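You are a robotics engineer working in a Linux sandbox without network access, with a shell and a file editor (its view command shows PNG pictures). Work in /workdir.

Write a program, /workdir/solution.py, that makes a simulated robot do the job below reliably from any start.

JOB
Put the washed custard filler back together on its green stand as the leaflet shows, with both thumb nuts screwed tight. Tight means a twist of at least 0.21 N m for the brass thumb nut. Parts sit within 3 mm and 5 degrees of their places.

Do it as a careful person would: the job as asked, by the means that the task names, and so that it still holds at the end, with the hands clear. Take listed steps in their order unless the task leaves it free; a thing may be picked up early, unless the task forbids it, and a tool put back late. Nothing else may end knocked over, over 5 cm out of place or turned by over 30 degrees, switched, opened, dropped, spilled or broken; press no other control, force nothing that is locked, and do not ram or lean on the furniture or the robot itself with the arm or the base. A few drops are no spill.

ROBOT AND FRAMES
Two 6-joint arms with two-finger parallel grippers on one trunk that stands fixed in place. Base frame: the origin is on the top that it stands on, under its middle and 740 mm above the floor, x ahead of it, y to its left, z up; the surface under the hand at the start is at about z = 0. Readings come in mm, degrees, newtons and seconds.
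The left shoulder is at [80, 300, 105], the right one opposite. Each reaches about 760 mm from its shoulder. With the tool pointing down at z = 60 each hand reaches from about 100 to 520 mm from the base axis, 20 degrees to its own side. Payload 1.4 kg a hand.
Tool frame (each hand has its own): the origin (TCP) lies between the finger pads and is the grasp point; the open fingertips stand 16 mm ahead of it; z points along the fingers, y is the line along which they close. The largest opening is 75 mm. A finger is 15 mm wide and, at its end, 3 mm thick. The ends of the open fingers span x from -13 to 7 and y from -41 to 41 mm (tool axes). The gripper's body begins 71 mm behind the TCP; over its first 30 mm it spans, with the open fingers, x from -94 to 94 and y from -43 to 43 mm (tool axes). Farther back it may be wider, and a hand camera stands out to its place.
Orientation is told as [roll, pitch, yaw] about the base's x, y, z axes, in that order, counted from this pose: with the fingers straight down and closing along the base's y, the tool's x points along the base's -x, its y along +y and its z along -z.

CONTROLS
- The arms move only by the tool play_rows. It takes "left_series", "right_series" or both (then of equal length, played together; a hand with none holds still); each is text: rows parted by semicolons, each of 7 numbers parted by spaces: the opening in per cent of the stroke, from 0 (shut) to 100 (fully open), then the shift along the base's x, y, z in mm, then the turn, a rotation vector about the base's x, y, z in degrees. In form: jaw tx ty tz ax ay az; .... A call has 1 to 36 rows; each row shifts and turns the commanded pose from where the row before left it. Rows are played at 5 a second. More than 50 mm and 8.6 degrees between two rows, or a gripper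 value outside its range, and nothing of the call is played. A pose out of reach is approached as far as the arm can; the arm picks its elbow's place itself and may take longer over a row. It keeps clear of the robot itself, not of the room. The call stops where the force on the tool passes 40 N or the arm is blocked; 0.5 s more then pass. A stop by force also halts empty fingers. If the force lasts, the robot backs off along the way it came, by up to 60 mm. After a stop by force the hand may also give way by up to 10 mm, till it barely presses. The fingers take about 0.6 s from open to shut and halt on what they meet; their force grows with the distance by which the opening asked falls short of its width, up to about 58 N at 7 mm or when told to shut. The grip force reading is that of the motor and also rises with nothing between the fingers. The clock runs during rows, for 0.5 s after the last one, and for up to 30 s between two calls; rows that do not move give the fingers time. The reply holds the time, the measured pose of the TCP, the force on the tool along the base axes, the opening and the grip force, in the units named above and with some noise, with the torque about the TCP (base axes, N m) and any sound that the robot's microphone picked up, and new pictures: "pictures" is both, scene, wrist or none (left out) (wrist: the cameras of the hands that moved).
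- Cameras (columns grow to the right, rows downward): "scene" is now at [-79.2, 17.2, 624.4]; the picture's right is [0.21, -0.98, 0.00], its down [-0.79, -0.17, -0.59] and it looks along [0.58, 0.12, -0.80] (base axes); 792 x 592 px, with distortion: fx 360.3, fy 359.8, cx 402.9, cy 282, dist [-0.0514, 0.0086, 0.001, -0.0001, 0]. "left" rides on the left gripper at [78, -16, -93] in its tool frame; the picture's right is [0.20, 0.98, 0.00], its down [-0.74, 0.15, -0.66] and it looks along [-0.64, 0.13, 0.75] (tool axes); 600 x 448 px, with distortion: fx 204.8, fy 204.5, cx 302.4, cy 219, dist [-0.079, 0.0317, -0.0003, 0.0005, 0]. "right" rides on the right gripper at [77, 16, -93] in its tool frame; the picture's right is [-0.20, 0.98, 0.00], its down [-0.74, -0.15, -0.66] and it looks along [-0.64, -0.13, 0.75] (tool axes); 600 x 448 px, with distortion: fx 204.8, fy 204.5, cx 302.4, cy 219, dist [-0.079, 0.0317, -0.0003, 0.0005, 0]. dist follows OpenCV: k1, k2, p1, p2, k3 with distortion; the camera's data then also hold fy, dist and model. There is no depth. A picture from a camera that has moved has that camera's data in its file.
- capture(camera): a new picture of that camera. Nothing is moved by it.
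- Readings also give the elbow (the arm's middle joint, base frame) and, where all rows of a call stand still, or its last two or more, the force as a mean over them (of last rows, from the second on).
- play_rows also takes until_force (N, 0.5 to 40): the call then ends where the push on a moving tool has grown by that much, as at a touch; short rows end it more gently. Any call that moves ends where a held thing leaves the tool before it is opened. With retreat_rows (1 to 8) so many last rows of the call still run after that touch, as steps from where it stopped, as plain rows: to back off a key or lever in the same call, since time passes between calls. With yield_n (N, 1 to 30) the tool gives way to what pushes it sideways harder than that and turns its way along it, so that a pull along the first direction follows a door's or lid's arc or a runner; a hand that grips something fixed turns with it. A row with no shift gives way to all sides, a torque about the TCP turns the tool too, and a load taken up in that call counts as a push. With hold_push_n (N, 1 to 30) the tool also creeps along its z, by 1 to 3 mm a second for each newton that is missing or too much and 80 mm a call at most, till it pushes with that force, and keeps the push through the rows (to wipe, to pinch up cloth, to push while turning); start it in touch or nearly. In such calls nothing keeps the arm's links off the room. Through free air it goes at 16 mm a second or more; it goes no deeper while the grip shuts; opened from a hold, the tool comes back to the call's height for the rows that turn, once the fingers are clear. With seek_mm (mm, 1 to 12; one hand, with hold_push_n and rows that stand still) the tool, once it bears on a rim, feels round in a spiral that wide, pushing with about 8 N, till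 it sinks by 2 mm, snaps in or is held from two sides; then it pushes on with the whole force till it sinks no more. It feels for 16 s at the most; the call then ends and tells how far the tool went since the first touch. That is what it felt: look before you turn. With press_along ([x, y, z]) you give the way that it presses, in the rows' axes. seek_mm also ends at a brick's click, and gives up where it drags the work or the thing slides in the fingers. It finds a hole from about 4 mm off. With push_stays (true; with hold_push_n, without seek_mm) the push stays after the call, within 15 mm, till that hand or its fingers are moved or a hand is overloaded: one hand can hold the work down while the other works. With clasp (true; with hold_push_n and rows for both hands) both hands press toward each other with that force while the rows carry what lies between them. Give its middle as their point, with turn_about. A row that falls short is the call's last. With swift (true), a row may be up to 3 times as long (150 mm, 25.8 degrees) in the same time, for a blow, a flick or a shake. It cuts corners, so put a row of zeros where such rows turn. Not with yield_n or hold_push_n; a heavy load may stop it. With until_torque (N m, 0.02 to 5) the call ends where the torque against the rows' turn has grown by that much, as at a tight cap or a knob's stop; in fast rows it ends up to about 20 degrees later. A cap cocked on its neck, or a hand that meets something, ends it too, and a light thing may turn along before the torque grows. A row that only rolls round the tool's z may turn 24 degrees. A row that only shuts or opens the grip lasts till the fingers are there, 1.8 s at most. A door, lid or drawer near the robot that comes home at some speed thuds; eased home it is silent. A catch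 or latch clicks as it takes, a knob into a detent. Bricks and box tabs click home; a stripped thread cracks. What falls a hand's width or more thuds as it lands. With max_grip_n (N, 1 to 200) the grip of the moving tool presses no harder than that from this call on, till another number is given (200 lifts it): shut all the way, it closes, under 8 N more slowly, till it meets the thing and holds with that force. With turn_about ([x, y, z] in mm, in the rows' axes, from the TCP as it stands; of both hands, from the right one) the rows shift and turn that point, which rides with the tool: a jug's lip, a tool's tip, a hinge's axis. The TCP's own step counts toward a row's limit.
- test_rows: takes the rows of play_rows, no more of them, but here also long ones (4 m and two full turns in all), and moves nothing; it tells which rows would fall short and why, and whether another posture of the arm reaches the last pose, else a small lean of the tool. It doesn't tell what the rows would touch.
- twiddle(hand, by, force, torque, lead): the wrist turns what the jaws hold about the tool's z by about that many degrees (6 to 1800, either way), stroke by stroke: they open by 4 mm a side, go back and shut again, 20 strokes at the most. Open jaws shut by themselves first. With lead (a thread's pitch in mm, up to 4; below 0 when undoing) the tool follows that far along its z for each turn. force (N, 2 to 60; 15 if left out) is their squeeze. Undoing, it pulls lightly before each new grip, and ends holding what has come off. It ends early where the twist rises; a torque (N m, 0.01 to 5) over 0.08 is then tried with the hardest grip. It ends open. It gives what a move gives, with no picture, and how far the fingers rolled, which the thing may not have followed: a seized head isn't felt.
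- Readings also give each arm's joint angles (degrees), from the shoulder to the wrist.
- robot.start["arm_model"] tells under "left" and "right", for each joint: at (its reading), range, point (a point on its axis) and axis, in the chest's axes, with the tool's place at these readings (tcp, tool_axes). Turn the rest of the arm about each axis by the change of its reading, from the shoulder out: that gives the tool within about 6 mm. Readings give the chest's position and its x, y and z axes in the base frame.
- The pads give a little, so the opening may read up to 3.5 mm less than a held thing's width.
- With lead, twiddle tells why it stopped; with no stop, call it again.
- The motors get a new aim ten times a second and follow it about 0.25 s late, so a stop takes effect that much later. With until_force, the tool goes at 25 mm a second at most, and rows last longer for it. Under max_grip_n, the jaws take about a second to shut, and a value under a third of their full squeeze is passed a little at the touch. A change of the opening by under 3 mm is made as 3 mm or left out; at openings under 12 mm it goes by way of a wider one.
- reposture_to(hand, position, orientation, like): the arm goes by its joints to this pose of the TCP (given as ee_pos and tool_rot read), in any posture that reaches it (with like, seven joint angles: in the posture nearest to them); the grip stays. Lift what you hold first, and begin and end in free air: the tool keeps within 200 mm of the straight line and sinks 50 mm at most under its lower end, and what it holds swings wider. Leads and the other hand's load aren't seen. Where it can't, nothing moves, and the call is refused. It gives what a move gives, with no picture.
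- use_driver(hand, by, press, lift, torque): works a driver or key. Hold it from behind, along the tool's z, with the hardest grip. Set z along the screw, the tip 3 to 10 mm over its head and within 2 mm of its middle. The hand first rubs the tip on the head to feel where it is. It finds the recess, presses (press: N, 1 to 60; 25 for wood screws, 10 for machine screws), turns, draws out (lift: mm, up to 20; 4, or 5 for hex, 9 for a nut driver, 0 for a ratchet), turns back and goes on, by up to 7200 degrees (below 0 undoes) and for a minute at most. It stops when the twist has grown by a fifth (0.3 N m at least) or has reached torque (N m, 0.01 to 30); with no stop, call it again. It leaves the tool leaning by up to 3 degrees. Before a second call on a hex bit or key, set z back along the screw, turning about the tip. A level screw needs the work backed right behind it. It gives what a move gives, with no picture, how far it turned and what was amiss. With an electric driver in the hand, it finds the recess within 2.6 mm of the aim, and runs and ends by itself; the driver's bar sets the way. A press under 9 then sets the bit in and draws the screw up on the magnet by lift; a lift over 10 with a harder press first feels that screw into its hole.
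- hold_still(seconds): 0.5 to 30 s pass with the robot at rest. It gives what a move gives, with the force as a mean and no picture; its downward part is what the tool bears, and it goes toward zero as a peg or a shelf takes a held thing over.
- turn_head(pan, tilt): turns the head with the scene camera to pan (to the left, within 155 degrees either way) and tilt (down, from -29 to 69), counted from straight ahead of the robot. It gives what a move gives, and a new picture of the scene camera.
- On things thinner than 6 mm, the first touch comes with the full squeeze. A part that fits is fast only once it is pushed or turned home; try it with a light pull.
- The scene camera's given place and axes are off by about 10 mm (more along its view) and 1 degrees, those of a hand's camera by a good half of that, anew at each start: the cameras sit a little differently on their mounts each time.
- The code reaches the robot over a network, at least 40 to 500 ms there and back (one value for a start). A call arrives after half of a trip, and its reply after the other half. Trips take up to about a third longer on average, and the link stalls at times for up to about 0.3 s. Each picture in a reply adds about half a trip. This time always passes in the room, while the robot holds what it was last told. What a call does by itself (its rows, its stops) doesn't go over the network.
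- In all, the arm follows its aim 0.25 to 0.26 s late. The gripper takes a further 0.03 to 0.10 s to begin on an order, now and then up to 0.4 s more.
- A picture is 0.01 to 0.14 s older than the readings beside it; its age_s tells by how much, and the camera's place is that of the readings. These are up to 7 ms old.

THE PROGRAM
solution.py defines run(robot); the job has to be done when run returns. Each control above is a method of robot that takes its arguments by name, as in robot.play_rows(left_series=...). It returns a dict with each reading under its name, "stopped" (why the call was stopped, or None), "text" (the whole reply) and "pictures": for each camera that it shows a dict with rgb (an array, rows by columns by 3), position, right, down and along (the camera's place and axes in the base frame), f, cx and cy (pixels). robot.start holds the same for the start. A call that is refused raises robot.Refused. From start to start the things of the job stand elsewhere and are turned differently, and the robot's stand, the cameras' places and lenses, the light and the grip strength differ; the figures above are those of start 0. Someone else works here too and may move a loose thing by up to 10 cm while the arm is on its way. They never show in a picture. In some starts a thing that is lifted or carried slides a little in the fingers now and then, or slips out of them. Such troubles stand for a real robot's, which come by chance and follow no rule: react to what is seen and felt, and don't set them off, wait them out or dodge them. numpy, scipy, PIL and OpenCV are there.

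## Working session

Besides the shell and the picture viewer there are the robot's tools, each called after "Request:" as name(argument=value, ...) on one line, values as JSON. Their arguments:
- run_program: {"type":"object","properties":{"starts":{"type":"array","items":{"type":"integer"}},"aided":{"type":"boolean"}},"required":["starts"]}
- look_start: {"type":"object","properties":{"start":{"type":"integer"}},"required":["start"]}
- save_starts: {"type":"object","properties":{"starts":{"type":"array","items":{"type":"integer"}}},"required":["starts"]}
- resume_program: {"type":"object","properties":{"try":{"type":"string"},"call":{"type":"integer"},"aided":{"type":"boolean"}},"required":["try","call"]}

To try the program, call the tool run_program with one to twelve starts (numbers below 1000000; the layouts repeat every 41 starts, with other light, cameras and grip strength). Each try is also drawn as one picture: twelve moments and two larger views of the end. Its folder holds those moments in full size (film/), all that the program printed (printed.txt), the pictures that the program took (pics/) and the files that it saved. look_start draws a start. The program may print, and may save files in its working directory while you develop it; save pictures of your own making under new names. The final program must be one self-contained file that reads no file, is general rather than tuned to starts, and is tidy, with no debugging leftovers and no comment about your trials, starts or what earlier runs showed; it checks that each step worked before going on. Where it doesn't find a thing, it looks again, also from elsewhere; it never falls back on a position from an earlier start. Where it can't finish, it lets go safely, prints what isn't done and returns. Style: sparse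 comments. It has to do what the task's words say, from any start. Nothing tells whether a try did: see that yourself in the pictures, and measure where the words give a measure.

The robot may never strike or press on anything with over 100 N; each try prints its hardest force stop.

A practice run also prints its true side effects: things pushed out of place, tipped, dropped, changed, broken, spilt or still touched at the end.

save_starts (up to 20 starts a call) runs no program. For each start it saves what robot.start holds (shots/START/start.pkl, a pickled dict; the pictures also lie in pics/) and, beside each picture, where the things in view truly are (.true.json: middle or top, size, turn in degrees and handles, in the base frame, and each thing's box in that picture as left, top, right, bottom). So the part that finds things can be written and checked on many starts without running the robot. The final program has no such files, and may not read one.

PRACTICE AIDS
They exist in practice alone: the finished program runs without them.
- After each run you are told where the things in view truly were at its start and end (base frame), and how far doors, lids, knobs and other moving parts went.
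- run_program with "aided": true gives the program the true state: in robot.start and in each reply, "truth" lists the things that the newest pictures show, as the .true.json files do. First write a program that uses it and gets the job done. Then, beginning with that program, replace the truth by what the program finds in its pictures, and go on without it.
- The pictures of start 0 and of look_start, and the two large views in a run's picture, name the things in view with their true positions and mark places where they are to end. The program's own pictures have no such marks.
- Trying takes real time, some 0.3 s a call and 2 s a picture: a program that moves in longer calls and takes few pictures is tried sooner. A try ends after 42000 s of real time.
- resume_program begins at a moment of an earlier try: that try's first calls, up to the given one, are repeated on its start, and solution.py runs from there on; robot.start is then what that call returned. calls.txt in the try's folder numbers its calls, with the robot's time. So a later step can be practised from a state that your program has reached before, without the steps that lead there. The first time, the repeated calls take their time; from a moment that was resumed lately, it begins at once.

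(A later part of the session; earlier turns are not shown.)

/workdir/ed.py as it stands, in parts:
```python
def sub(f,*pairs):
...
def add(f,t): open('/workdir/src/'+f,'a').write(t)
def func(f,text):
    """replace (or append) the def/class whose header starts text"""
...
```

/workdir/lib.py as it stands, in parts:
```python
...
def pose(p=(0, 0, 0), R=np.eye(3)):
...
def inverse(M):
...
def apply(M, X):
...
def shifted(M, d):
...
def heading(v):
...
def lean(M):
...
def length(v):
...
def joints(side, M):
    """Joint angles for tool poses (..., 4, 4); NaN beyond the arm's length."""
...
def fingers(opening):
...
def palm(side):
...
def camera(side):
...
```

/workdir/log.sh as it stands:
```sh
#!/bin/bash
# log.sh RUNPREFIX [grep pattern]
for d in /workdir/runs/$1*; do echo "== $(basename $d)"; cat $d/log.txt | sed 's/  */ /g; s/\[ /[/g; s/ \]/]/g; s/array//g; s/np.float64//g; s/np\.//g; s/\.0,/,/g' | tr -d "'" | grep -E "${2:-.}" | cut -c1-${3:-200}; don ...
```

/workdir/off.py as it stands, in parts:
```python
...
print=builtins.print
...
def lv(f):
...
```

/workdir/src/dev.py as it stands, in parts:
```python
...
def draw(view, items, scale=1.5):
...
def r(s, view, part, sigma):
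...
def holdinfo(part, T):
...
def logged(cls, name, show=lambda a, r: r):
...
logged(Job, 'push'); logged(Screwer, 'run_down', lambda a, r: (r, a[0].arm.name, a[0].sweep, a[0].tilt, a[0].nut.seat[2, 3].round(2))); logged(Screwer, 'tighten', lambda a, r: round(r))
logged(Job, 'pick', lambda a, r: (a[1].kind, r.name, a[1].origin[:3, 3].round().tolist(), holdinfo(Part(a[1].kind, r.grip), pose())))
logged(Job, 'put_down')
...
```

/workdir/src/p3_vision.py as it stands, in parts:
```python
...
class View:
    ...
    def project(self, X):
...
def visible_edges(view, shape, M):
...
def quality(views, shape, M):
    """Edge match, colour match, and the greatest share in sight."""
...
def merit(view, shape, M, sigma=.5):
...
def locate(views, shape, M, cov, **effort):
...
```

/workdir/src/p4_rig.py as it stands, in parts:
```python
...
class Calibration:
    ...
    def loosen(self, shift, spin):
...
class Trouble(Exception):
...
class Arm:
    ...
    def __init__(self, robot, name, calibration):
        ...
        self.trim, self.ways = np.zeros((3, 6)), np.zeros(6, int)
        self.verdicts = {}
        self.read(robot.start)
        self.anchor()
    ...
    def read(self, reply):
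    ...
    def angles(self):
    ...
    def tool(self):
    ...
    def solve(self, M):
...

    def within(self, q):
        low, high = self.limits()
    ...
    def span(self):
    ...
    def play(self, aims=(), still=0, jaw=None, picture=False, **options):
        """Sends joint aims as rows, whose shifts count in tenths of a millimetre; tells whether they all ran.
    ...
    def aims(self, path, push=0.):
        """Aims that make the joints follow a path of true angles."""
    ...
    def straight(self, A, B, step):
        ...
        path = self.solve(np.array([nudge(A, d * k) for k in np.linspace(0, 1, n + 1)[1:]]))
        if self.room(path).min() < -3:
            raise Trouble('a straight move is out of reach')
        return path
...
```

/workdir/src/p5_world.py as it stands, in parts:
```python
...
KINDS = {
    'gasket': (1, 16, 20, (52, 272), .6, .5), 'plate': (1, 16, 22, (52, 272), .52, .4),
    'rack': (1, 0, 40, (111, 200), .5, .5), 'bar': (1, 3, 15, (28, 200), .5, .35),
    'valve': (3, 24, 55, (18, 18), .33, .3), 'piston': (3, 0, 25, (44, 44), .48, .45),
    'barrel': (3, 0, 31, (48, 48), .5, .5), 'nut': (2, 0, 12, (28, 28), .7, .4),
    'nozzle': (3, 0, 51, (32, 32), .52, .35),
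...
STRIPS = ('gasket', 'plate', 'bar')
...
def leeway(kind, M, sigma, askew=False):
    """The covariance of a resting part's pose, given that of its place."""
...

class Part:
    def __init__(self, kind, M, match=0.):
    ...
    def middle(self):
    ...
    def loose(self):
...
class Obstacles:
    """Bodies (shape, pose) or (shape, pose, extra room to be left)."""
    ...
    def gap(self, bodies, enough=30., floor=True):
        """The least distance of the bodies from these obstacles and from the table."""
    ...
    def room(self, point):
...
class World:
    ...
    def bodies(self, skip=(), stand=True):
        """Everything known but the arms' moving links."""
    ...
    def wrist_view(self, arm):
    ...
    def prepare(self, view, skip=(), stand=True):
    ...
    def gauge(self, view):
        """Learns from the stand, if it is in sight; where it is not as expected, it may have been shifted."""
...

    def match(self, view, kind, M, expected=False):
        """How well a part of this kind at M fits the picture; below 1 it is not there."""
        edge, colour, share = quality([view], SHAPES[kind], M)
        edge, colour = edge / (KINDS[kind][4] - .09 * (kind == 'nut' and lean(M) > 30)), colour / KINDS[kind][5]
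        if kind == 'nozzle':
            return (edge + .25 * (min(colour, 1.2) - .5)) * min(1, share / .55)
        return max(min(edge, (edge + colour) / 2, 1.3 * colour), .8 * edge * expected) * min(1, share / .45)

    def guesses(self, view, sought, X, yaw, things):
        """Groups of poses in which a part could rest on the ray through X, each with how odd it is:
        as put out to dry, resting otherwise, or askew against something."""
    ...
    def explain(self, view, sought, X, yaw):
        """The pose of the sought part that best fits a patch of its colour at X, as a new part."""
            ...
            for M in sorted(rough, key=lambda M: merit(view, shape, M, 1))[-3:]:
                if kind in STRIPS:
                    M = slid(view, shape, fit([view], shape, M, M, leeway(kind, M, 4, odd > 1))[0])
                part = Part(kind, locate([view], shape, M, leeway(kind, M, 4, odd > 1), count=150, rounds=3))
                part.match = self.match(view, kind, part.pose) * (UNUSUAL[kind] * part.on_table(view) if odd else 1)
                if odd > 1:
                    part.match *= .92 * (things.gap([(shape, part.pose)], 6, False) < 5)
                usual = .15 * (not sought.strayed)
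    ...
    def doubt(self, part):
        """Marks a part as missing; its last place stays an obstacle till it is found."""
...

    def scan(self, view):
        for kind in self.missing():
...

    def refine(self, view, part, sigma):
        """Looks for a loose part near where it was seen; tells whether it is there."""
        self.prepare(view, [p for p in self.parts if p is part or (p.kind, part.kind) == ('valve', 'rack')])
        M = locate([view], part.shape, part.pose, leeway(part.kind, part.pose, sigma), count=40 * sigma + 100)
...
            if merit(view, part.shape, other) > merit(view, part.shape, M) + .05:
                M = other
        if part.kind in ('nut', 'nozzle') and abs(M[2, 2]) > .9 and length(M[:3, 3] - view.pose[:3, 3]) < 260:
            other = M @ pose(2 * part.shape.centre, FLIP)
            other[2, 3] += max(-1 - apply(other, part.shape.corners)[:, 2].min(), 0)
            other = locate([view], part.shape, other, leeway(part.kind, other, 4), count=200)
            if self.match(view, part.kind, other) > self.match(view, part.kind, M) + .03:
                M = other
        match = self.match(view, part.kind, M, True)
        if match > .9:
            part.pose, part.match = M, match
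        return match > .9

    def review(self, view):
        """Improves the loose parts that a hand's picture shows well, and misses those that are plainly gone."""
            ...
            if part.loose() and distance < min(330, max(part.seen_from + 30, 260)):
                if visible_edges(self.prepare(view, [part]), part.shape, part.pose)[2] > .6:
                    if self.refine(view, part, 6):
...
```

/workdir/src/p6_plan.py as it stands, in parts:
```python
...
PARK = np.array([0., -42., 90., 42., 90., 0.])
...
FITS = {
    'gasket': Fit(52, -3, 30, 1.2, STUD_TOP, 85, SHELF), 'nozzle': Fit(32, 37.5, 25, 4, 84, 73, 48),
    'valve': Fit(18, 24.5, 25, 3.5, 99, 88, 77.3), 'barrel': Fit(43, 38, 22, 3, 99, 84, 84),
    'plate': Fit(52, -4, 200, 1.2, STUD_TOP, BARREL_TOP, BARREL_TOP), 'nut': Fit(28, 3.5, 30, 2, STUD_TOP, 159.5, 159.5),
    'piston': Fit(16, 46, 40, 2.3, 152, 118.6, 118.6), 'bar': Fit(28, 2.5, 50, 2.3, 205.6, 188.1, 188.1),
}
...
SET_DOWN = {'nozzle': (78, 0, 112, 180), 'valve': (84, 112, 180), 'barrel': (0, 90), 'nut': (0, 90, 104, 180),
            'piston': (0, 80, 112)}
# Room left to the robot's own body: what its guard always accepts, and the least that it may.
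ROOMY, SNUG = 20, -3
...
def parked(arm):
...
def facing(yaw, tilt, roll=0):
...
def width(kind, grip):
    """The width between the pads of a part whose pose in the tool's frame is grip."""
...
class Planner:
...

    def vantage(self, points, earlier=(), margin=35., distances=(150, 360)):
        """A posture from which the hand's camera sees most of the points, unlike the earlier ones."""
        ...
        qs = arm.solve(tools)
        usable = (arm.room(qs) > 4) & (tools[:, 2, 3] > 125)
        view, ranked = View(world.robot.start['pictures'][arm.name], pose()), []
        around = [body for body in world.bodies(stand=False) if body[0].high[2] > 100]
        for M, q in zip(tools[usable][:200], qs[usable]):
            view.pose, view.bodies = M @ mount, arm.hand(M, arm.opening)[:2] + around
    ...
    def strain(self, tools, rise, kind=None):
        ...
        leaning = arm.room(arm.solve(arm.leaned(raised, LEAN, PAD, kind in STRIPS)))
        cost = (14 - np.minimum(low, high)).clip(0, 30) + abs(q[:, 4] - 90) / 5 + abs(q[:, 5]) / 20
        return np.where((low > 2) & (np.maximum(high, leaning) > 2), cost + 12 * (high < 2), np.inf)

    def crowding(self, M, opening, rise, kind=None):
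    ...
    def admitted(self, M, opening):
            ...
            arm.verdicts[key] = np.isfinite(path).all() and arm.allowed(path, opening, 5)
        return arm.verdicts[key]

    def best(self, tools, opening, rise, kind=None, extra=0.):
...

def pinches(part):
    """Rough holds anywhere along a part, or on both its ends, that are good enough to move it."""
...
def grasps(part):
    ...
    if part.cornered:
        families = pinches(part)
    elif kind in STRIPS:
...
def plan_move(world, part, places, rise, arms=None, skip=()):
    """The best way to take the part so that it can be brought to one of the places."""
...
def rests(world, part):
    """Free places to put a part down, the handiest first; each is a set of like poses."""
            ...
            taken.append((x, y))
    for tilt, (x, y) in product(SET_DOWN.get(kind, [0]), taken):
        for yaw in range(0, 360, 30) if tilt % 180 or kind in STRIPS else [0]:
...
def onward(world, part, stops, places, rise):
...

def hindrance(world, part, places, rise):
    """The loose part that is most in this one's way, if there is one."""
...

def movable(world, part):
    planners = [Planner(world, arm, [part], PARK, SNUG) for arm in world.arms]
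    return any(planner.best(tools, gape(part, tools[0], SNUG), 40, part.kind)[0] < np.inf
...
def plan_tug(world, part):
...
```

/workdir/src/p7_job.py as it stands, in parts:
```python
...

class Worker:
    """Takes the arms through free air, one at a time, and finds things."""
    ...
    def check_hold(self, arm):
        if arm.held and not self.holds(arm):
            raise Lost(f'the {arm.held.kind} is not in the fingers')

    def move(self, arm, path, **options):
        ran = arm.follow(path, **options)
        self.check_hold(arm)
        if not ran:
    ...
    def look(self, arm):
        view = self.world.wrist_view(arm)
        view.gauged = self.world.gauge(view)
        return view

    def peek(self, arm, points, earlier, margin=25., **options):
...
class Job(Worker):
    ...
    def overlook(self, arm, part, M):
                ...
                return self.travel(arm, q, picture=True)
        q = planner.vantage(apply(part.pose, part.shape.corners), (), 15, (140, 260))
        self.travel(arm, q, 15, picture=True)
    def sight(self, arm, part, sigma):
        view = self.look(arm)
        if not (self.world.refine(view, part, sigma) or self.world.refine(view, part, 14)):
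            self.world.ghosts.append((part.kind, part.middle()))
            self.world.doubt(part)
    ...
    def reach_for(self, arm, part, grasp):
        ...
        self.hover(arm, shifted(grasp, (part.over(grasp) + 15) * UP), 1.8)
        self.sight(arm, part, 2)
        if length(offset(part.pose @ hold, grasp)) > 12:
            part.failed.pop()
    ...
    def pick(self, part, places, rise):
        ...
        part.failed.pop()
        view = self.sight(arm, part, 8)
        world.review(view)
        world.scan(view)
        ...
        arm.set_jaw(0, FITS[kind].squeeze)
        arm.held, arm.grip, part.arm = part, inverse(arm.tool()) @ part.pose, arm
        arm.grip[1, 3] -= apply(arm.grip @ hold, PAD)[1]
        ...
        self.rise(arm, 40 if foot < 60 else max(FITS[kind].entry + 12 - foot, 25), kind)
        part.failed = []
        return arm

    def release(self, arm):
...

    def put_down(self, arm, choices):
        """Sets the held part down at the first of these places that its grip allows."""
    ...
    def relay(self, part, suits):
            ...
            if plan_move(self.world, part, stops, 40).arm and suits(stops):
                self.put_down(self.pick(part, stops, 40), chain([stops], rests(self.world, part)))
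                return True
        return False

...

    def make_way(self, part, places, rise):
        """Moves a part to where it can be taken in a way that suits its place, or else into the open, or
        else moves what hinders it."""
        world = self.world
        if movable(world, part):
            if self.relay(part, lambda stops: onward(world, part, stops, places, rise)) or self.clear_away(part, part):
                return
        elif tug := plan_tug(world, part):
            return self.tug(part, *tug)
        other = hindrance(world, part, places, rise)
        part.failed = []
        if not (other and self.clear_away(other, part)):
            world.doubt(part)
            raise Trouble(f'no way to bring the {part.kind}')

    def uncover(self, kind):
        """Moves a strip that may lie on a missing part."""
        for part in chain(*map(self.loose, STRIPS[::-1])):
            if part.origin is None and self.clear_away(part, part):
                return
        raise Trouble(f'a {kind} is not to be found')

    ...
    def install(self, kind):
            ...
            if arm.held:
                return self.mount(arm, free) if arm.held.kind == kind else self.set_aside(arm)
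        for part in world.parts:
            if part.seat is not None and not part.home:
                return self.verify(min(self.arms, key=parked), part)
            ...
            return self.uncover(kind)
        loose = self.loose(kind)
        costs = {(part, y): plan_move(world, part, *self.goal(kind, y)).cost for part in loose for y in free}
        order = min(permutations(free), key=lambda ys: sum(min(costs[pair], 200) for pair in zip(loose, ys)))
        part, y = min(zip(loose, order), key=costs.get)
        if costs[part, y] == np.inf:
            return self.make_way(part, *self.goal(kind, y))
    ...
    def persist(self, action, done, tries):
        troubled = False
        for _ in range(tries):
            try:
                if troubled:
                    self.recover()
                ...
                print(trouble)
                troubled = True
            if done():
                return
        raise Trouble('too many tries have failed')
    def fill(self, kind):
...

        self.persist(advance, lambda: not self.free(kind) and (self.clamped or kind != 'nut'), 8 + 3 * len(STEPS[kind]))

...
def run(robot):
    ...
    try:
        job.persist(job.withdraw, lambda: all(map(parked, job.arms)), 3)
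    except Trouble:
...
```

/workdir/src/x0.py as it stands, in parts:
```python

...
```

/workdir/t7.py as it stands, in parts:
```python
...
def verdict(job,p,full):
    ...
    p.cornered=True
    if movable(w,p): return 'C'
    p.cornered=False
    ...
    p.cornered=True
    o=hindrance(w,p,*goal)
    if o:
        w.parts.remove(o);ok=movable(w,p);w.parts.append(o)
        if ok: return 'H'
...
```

```bash
cd /workdir && cat > /tmp/a.py <<'E'
from off import *
ims=[]
for f in ['058_start20/v/037_nozzle','058_start20/v/038_nozzle','055_start27/v/080_barrel','055_start27/v/088_barrel']:
    v=lv('/workdir/runs/'+f+'.pkl');M=v.d['M'];sh=SHAPES[f.split('_')[-1]];d=length(v.pose[:3,3]-M[:3,3])
    im=draw(v,[(sh,M,(0,0,255))],3);u=(v.project(apply(M,sh.centre)[None])[0]+.5)*3;r=int(3*60*205/d)
    print(quality([v],sh,M),d,[t['centre'] for t in v.d['truth'] if length(t['centre']-M[:3,3])<80])
    ims.append(cv2.resize(cv2.getRectSubPix(im,(2*r,2*r),tuple(map(float,u))),(300,300),interpolation=cv2.INTER_AREA))
cv2.imwrite('/tmp/m.png',np.hstack(ims))
E
./py /tmp/a.py; ./log.sh 055_start27 'DROP|adopt|doubt|relay|pick|>>|back_off|!!' 110 | sed -n 9,30p; python tr.py 055_start27 barrel 150 700 | head -20
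```

```text
(np.float64(0.7465702424174844), np.float64(0.4352385997772217), np.float64(0.8914728682170543)) 202.49678901269652 [[355.0, 422.0, 26.0]]
(np.float64(0.4069233353900081), np.float64(0.17155933380126953), np.float64(0.8283582089552238)) 166.37464819132163 [[355.0, 422.0, 26.0]]
[157 481s p55] pick (barrel, left, [84, 564, 1.0], 17)
[158 483s p56] !! play_rows stopped in row 8 (left hand): the held thing left the tool; the commanded pose is 
[158 483s p56] >> the barrel is not in the fingers
[170 510s p59] pick (barrel, left, [276, 634, 1.0], 17)
[171 510s p60] !! play_rows stopped in row 1 (left hand): the held thing left the tool; the commanded pose is 
[171 510s p60] >> the barrel is not in the fingers
[184 542s p63] pick (barrel, left, [137, 180, -0.0], 10)
[193 566s p66] adopt barrel [245. 653. 21.] lean 90 match 1.38
[193 566s p66] adopt barrel [135. 667. 21.] lean 90 match 1.29
[202 594s p68] pick (barrel, left, [217, 668, 22.0], -49)
[216 638s p72] pick (barrel, left, [105, 660, 18.0], 90)
[234 691s p76] pick (plate, left, [345, -160, 18.0], 31/0)
[252 744s p85] pick (nut, left, [460, 139, -0.0], 17)
[267 784s p90] pick (nut, left, [66, 65, -0.0], 31)
[509 1308s p109] !! play_rows stopped in row 7 (left hand): the held thing left the tool; the commanded pose i
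[509 1308s p109] >> the piston is not in the fingers
[522 1340s p112] pick (piston, left, [444, -38, -0.0], 24)
[545 1394s p117] pick (piston, left, [498, 78, -0.0], 24)
[560 1428s p120] adopt piston [559. 426. 44.] lean 0 match 1.41
[569 1455s p123] pick (piston, left, [561, 428, 1.0], 24)
[595 1514s p128] pick (bar, right, [521, -198, 5.0], 53/29)
[609 1556s p133] >> The filler is together and both nuts are tight.
157 p55 barrel [86, 563, 72] rel -236 404 yaw 107 tilt 0
158 p56 barrel [137, 679, 22] rel -177 517 yaw 111 tilt 90
159 p56 barrel [123, 709, 22] rel -189 548 yaw 106 tilt 90
160 p56 barrel [132, 677, 22] rel -183 515 yaw 106 tilt 90
161 p56 barrel [135, 666, 22] rel -180 504 yaw -74 tilt 90
169 p59 barrel [276, 632, 31] rel -42 460 yaw 40 tilt 0
170 p59 barrel [277, 633, 36] rel -41 461 yaw 44 tilt 0
171 p60 barrel [239, 655, 24] rel -77 486 yaw 59 tilt 85
172 p60 barrel [245, 652, 22] rel -72 482 yaw 61 tilt 90
184 p63 barrel [137, 181, 72] rel -212 20 yaw 174 tilt 0
185 p64 barrel [351, 175, 154] rel 1 -1 yaw 163 tilt 1
186 p64 barrel [350, 176, 135] rel 0 0 yaw 163 tilt 0
187 p64 barrel [349, 176, 123] rel -1 0 yaw 163 tilt 1
188 p64 barrel [349, 176, 115] rel -1 0 yaw 163 tilt 0
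201 p68 barrel [245, 652, 21] rel -72 482 yaw 61 tilt 90
202 p68 barrel [244, 651, 62] rel -73 481 yaw 61 tilt 90
203 p69 barrel [344, 251, 153] rel -1 75 yaw 18 tilt 179
204 p69 barrel [344, 252, 132] rel -1 76 yaw 19 tilt 179
205 p69 barrel [345, 252, 120] rel 0 76 yaw 19 tilt 179
206 p69 barrel [345, 251, 115] rel 0 75 yaw 18 tilt 180Traceback (most recent call last):
  File "/tmp/a.py", line 4, in <module>
    v=lv('/workdir/runs/'+f+'.pkl');M=v.d['M'];sh=SHAPES[f.split('_')[-1]];d=length(v.pose[:3,3]-M[:3,3])
  File "/workdir/off.py", line 16, in lv
    d=pickle.load(open(f,'rb'))
                  ~~~~^^^^^^^^
FileNotFoundError: [Errno 2] No such file or directory: '/workdir/runs/055_start27/v/080_barrel.pkl'
```

View /tmp/m.png

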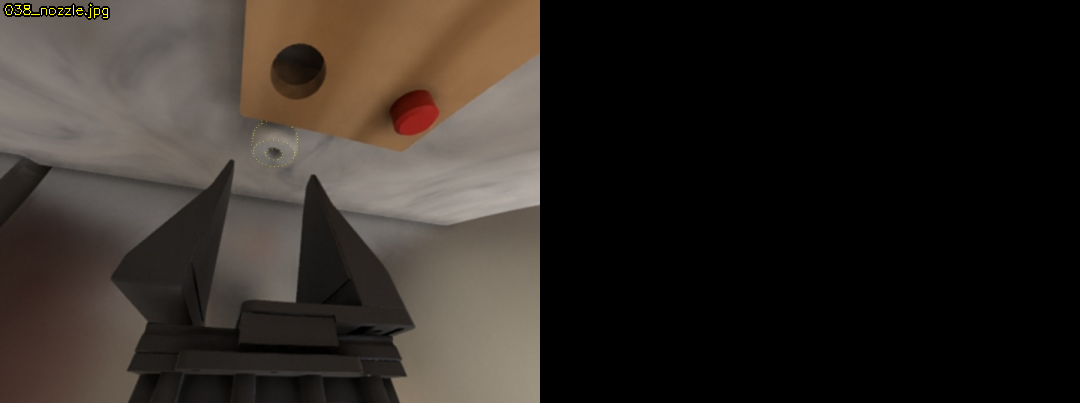

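```bash
cd /workdir && cat > /tmp/e.py <<'E'
from ed import *
# vision
func('p5_world.py','''
    def match(self, view, kind, M, expected=False):
        """How well a part of this kind at M fits the picture; below 1 it is not there."""
        edge, colour, share = quality([view], SHAPES[kind], M)
        plain = min(edge / .85, colour / .12)
        edge, colour = edge / (KINDS[kind][4] - .09 * (kind == 'nut' and lean(M) > 30)), colour / KINDS[kind][5]
        if kind == 'nozzle':
            return (edge + .25 * (min(colour, 1.2) - .5)) * min(1, share / .55)
        return max(min(edge, (edge + colour) / 2, 1.3 * colour), .8 * edge * expected, plain) * min(1, share / .45)
''')
func('p5_world.py','''
    def refine(self, view, part, sigma):
        """Looks for a loose part near where it was seen; tells whether it is there."""
        self.prepare(view, [p for p in self.parts if p is part or (p.kind, part.kind) == ('valve', 'rack')])
        M = locate([view], part.shape, part.pose, leeway(part.kind, part.pose, sigma), count=40 * sigma + 100)
        if sigma > 7 and (part.kind in STRIPS or part.strayed or lean(M) > 30 or sigma > 12):
            other = self.explain(view, part, part.middle(), heading(part.pose[:3, 1]) - 90).pose
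            if merit(view, part.shape, other) > merit(view, part.shape, M) + (-.1 if part.strayed else .05):
                M = other
        if part.kind in ('nut', 'nozzle') and abs(M[2, 2]) > .9 and length(M[:3, 3] - view.pose[:3, 3]) < 260:
            M = either_end_up(view, part.kind, M)
        match = self.match(view, part.kind, M, True)
        there = match > (.62 if length(M[:3, 3] - part.pose[:3, 3]) < 2.5 else .9)
        if there:
            part.pose, part.match = M, match
        return there
''')
sub('p5_world.py','''class Part:''','''def either_end_up(view, kind, M):
    """The better fit of a standing part and of the same on its head. A nut's top always fits more crisply."""
    shape, options = SHAPES[kind], [M]
    for _ in range(2):
        other = options[-1] @ pose(2 * shape.centre, FLIP)
        other[2, 3] += max(-1 - apply(other, shape.corners)[:, 2].min(), 0)
        options.append(locate([view], shape, other, leeway(kind, other, 4), count=200))
    return max(options, key=lambda N: quality([view], shape, N)[0] + (.08 if kind == 'nut' else -.02) * (N[2, 2] < 0))


class Part:''','part.match *= .92 * (',"part.match *= (.8 if kind == 'nozzle' else .92) * (",
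'''    def scan(self, view):''','''    def reject(self, part):
        """Doubts a part, and asks for a better match before one is believed to be there again."""
        self.ghosts.append((part.kind, part.middle()))
        self.doubt(part)

    def scan(self, view):''','''                if visible_edges(self.prepare(view, [part]), part.shape, part.pose)[2] > .6:''','''                if self.in_sight(view, part) > .6:''',
'''    def review(self, view):''','''    def in_sight(self, view, part):
        return visible_edges(self.prepare(view, [part]), part.shape, part.pose)[2]

    def review(self, view):''')
# arms
sub('p4_rig.py','''        if self.room(path).min() < -3:
''','''        if self.room(path).min() < min(self.room(self.angles()), -3):
''','''    def within(self, q):''','''    def stretched(self, M):
        """Whether the arm is so straight at these tool poses that its errors are not the usual ones."""
        q = self.solve(M)
        return ~(abs(joints(self.side, M) - q).max(-1) < 8) | (q[..., 2] < 30)

    def within(self, q):''','''        self.verdicts = {}
''','''        self.verdicts, self.snags = {}, 0
''')
# planning
sub('p6_plan.py','''        usable = (arm.room(qs) > 4) & (tools[:, 2, 3] > 125)''','''        usable = (arm.room(qs) > 4) & (tools[:, 2, 3] > 125) & ~arm.stretched(tools)''',
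'''        around = [body for body in world.bodies(stand=False) if body[0].high[2] > 100]
''','''        around = world.bodies([of]) if of else [body for body in world.bodies(stand=False) if body[0].high[2] > 100]
''','distances=(150, 360)):','distances=(150, 360), of=None):',
''' + abs(q[:, 5]) / 20
''',''' + abs(q[:, 5]) / 20
        cost += 20 * arm.stretched(tools)
''',"""            'piston': (0, 80, 112)}""","""            'piston': (0, 80, 112), 'bar': (0, 90)}""",
'''    for tilt, (x, y) in product(SET_DOWN.get(kind, [0]), taken):''','''    tilts = SET_DOWN.get(kind, [0])
    if part.cornered:
        tilts = [min(tilts, key=lambda tilt: abs(tilt - lean(part.pose)))]
    for tilt, (x, y) in product(tilts, taken):''',
'''        families = pinches(part)''','''        families = pinches(kind, tuple(M[:3, :3].round(3).ravel()), len(part.failed))''')
func('p6_plan.py','''
def pinches(kind, axes, seed):
    """Rough holds, anywhere along a part with these axes or on both its ends, that are good enough to move it."""
    shape, holds, axis = SHAPES[kind], [], 1 if kind in STRIPS else 2
    body, ends = Obstacles([(shape, pose())]), np.diag(shape.high - shape.centre - 5)
    ranges = (0, -45, -35, -1, -4, 0, -4), (360, 55, 35, 1, 4, 0, 1)
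    for yaw, tilt, roll, along, *off in np.random.default_rng(seed).uniform(*ranges, (2500, 7)):
        R = np.reshape(axes, (3, 3)).T @ facing(yaw, tilt, roll)
        askew = np.degrees(np.arcsin(min(abs(R[axis, 1]), 1)))
        if askew > 78 and shape.high[axis] < 65:
            askew, along = 100 - askew, 0
        if askew < (6 if kind in STRIPS else 24):
            M = pose(shape.centre + along * ends[axis] - R @ (PAD - off), R)
            hand = fingers(round(width(kind, inverse(M))) + 9), palm(1), camera(1), camera(-1)
            if body.gap([(piece, M) for piece in hand], 1, False) > 0:
                holds.append((askew + abs(roll) / 2 + abs(tilt) / 4 + 3 * length(off) + abs(along) * shape.radius / 4, [M]))
    return holds
''')
sub('p6_plan.py','def pinches(','@lru_cache(maxsize=4)\ndef pinches(','M[:3, :3].round(3).ravel()','M[:3, :3].ravel()')
func('p6_plan.py','''
def hindrance(world, part):
    """The loose parts near this one that could be moved out of its way, the nearest first."""
    near = Obstacles([(part.shape, part.pose)])
    gaps = {other: near.gap([(other.shape, other.pose)], 70, False) for other in world.parts
            if other.loose() and other.kind in FITS and other is not part}
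    return sorted((other for other in gaps if gaps[other] < 70 and movable(world, other)), key=gaps.get)
''')
sub('p6_plan.py','def hindrance(','def neighbours(','''def movable(world, part):
    planners = [Planner(world, arm, [part], PARK, SNUG)''','''def movable(world, part, skip=()):
    planners = [Planner(world, arm, [part, *skip], PARK, SNUG)''')
# job
sub('p7_job.py','''class Worker:''','''class Missing(Trouble):
    pass


class Worker:''','''        view = self.world.wrist_view(arm)
        view.gauged = self.world.gauge(view)
''','''        view, stretched = self.world.wrist_view(arm), int(arm.stretched(arm.tool()))
        self.calibration.loosen(4 * stretched, stretched)
        view.gauged = self.world.gauge(view)
        self.calibration.loosen(4 * stretched, stretched)
''','        self.sight(arm, part, 2)\n','        self.sight(self.look(arm), part, 2)\n','''        view = self.sight(arm, part, 8)
''','''        view = self.look(arm)
        self.sight(view, part, 8)
''','''        part.failed = []
        return arm
''','''        return arm
''','arm.held, arm.grip, part.arm = part, inverse(arm.tool()) @ part.pose, arm','arm.held, arm.grip, arm.snags, part.arm = part, inverse(arm.tool()) @ part.pose, 0, arm',
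'''rests(self.world, part)))
                return True''','''rests(self.world, part)))
                part.failed = []
                return True''',"raise Trouble(f'a {kind} is not to be found')","raise Missing(f'a {kind} is not to be found')",
'''        if kind in STRIPS:
            stops = [arm.solve(self.aimed(arm, shifted(seat, [x, 0, 0]), height)) for x in (-65, 65)]
''','''        if kind in STRIPS:
            over, *sides = (self.aimed(arm, shifted(seat, [x, 0, 0]), height) for x in (0, -65, 65))
            stops = [arm.solve(M) for M in sides if arm.stretched(M) <= arm.stretched(over)]
''','''                return self.mount(arm, free) if arm.held.kind == kind else self.set_aside(arm)
        for part in world.parts:
''','''                return self.mount(arm, free) if arm.held.kind == kind and not arm.held.cornered else self.set_aside(arm)
        for part in world.parts:
            part.cornered = False
''','''        loose = self.loose(kind)
''','''        loose = self.loose(kind)
        for part in loose:
            if part.strayed and part.seen_from > 260:
                return self.examine(part)
''','''                if arm.held and not self.holds(arm):
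                    part = arm.held
                    self.release(arm)
                    self.world.doubt(part)
                    continue
''','''                arm.snags += 1
                if arm.held and (arm.snags > 3 or not self.holds(arm)):
                    self.let_go(arm)
                    continue
''','''    def put_down(self, arm, choices):''','''    def let_go(self, arm):
        """Gives up the held part, after lowering it onto whatever is below if it is still in the fingers."""
        part, planner, path = arm.held, Planner(self.world, arm), []
        while self.holds(arm):
            q = arm.solve(shifted(arm.tool(), -4 * (len(path) + 1) * UP))
            if arm.room(q) < 0 or planner.gap(q, arm.span(), 1) < 0:
                break
            path.append(q)
        if path:
            arm.play(arm.aims(path), 1)
        self.release(arm)
        self.world.doubt(part)

    def put_down(self, arm, choices):''','''        for _ in range(tries):
            try:
                if troubled:''','''        while tries > 0:
            tries -= 1
            try:
                if troubled:''','''                troubled = True
''','''                troubled = True
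                tries -= 6 * isinstance(trouble, Missing)
''','8 + 3 * len(STEPS[kind])','16 + 3 * len(STEPS[kind])','lambda: all(map(parked, job.arms)), 3)','lambda: all(parked(arm) and not arm.held for arm in job.arms), 8)')
func('p7_job.py','''
    def sight(self, view, part, sigma):
        """Makes sure of a part, unless it is hidden in this view."""
        world = self.world
        if world.in_sight(view, part) > .4 and not (world.refine(view, part, sigma) or world.refine(view, part, 14)):
            world.reject(part)
            raise Trouble(f'the {part.kind} is not where it was')

    def examine(self, part):
        """Takes a close look at a part that has strayed."""
        part.seen_from = 260
        arm = max(self.arms, key=lambda option: option.side * part.pose[1, 3] + 100 * (not parked(option)))
        self.sight(self.peek(arm, apply(part.pose, part.shape.corners), [], 15, distances=(130, 230), of=part), part, 12)
''')
func('p7_job.py','''
    def make_way(self, part, places, rise):
        """Moves a part to where it can be taken in a way that suits its place, or else into the open, or
        else moves what hinders it."""
        world = self.world
        if movable(world, part):
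            if self.relay(part, lambda stops: onward(world, part, stops, places, rise)) or self.clear_away(part, part):
                return
        elif tug := plan_tug(world, part):
            return self.tug(part, *tug)
        others = neighbours(world, part)
        if any(movable(world, part, [other]) and self.clear_away(other, part) for other in others):
            return
        part.cornered = True
        if movable(world, part) and self.clear_away(part, part):
            return
        part.failed = []
        if not any(self.clear_away(other, part) for other in others):
            world.reject(part)
            raise Trouble(f'no way to bring the {part.kind}')
''')
sub('p7_job.py','''q = planner.vantage(apply(part.pose, part.shape.corners), (), 15, (140, 260))''','''q = planner.vantage(apply(part.pose, part.shape.corners), (), 15, (140, 260), part)''')
add('dev.py','''logged(Job, 'examine', lambda a, r: (a[1].kind, a[1].middle().round().tolist(), round(lean(a[1].pose)), round(float(a[1].match), 1))); logged(Job, 'tug'); logged(Job, 'let_go')
''')
sub('dev.py',"holdinfo(Part(a[1].kind, r.grip), pose())))","holdinfo(Part(a[1].kind, r.grip), pose()) + 'C' * a[1].cornered))")
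E
./py /tmp/e.py; python - <<'E'
s=open('/workdir/t7.py').read()
s=s.replace("    o=hindrance(w,p,*goal)\n    if o:\n","    o=None\n    for o in neighbours(w,p):\n").replace("if movable(w,p): return 'C'","if movable(w,p): return 'C' if not full or any(plan_move(w,p,st,40).arm for st in rests(w,p)) else 'CNOREST'")
open('/workdir/t7.py','w').write(s)
E
(./py t7.py 2,8,19,21,38,40,54,58,63,75,83,97,102,115 0 1 > /tmp/t7a.txt 2>&1 &); timeout 560 ./py t7.py 400 60 1 > /tmp/t7b.txt 2>&1; cat /tmp/t7a.txt /tmp/t7b.txt; cat det2.py | head -30
```

```text
2 L34 valve [348 376   8] lean 84 rel [  6 159] STUCK 2 palm SHAPES["barrel"] valve
115 L25 piston [451 200  23] lean 80 rel [ 93 -25] STUCK 5 camera SHAPES["barrel"] piston
{'STUCK': 2, 'C': 11, 'H': 1} 56s
409 L5 valve [326  85   8] lean 84 rel [-17 169] STUCK 1 fingers SHAPES["rack"] None
434 L36 valve [258 457   8] lean 84 rel [-98 343] STUCK -0 fingers SHAPES["rack"] None
443 L7 nozzle [290 432  13] lean 78 rel [-25 182] STUCK -0 fingers SHAPES["gasket"] barrel
448 L30 gasket [382 -76   2] lean 0 rel [ 28 -86] STUCK -6 camera STAND piston
{'D': 40, 'C': 6, 'R': 7, 'STUCK': 4} 79s
# det2.py k kinds glob step: candidate statistics on saved scan views
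from off import *
from tab import things
import sim
class W(World):
    def __init__(s,v): s.parts=[];s.v=v
    def bodies(s,skip=()): return [b for b in s.v.bodies if b[1][2,3]<160 and (b[0] in (STAND,RAILS,PEDESTAL) or b[0] in SHAPES.values())]
rows=[];k=int(sys.argv[1]);kinds=sys.argv[2].split(',')
F=sorted(glob.glob('/workdir/runs/%s'%sys.argv[3]))[::int(sys.argv[4])]+list(map(int,sys.argv[5:]))
for f in F[k::2]:
    if isinstance(f,int):
        job=sim.world(f);v=job.world.prepare(job.view);os.chdir('/workdir');v.d=dict(truth=things(f))
    else: v=lv(f)
    B=v.bodies
    for kind in kinds:
        v.bodies=[b for b in B if b[0] is not SHAPES[kind] or b[1][2,3]>40];t0=time.time()
        T=[t for t in v.d['truth'] if t['name'].endswith(kind) and t['centre'][2]<60];C=list(W(v).candidates(v,kind));t0=time.time()-t0
        for p in C:
            X=p.middle();t=min(T,key=lambda t:length(t['centre']-X),default=None);d=length(t['centre']-X) if t else 999
            u=v.project(X);n=int(1.4*p.shape.radius*v.focal[0]/length(X-v.pose[:3,3]))+2;im=None
            if p.match>.7: im=cv2.resize(cv2.getRectSubPix(draw(v,[(p.shape,p.pose,(0,0,255))],3),(6*n,6*n),tuple(map(float,3*u+1))),(110,110))
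            rows.append(dict(f=f,kind=kind,head=v.blurred,tilt=lean(p.pose),q=quality([v],p.shape,p.pose),m=p.match,d=d,tt=t and t['tilt'],X=X,im=im,time=t0/len(C)))
pickle.dump(rows,open('/tmp/rows%d.pkl'%k,'wb'))
```

```bash
cd /workdir && ls && wc -l src/* && cat build.py && cat x0.py && cat log.sh
```

```text
__pycache__
acc.py
acc2.py
all.sh
ba.py
base.py
body.py
build.py
cal.py
cal2.py
cases.py
cases2.py
crop.py
crop2.py
dbg.py
det.py
det2.py
det2s.py
drift.py
ed.py
fitkin.py
g1.py
g2.py
g3.py
g4.py
g5.py
g6.py
g7.py
g8.py
geo.py
grip.pkl
guard_d.pkl
guard_in.pkl
kin.py
last.sh
lib.py
log.sh
mont.py
mv.py
nutatt.py
off.py
pics
pl.py
plays.py
pn.py
prof.py
prof2.py
prof3.py
prof4.py
pt.py
py
runs
seat.py
seat_s.py
sfm.py
shots
sim.py
solution.py
src
src_old43
src_old49
src_old50
src_old54
src_old55
src_old59
start0
t1.py
t2.py
t3.py
t4.py
t5.py
t6.py
t7.py
tab.py
tr.py
views0.pkl
vis.py
why.py
   192 src/dev.py
   125 src/p1_geo.py
   200 src/p2_shapes.py
   257 src/p3_vision.py
   334 src/p4_rig.py
   381 src/p5_world.py
   368 src/p6_plan.py
   739 src/p7_job.py
     5 src/x0.py
    22 src/x1.py
    45 src/x2.py
     8 src/x3.py
  2676 total
import glob,sys
parts=sorted(glob.glob('/workdir/src/p*.py'))
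src=''.join(open(p).read() for p in parts)
open('/workdir/lib.py','w').write(src)
extra=''.join(open('/workdir/src/'+f).read() for f in sys.argv[1:] if f!='-')
if sys.argv[1:]: open('/workdir/solution.py','w').write(src+extra)cat: x0.py: No such file or directory
```

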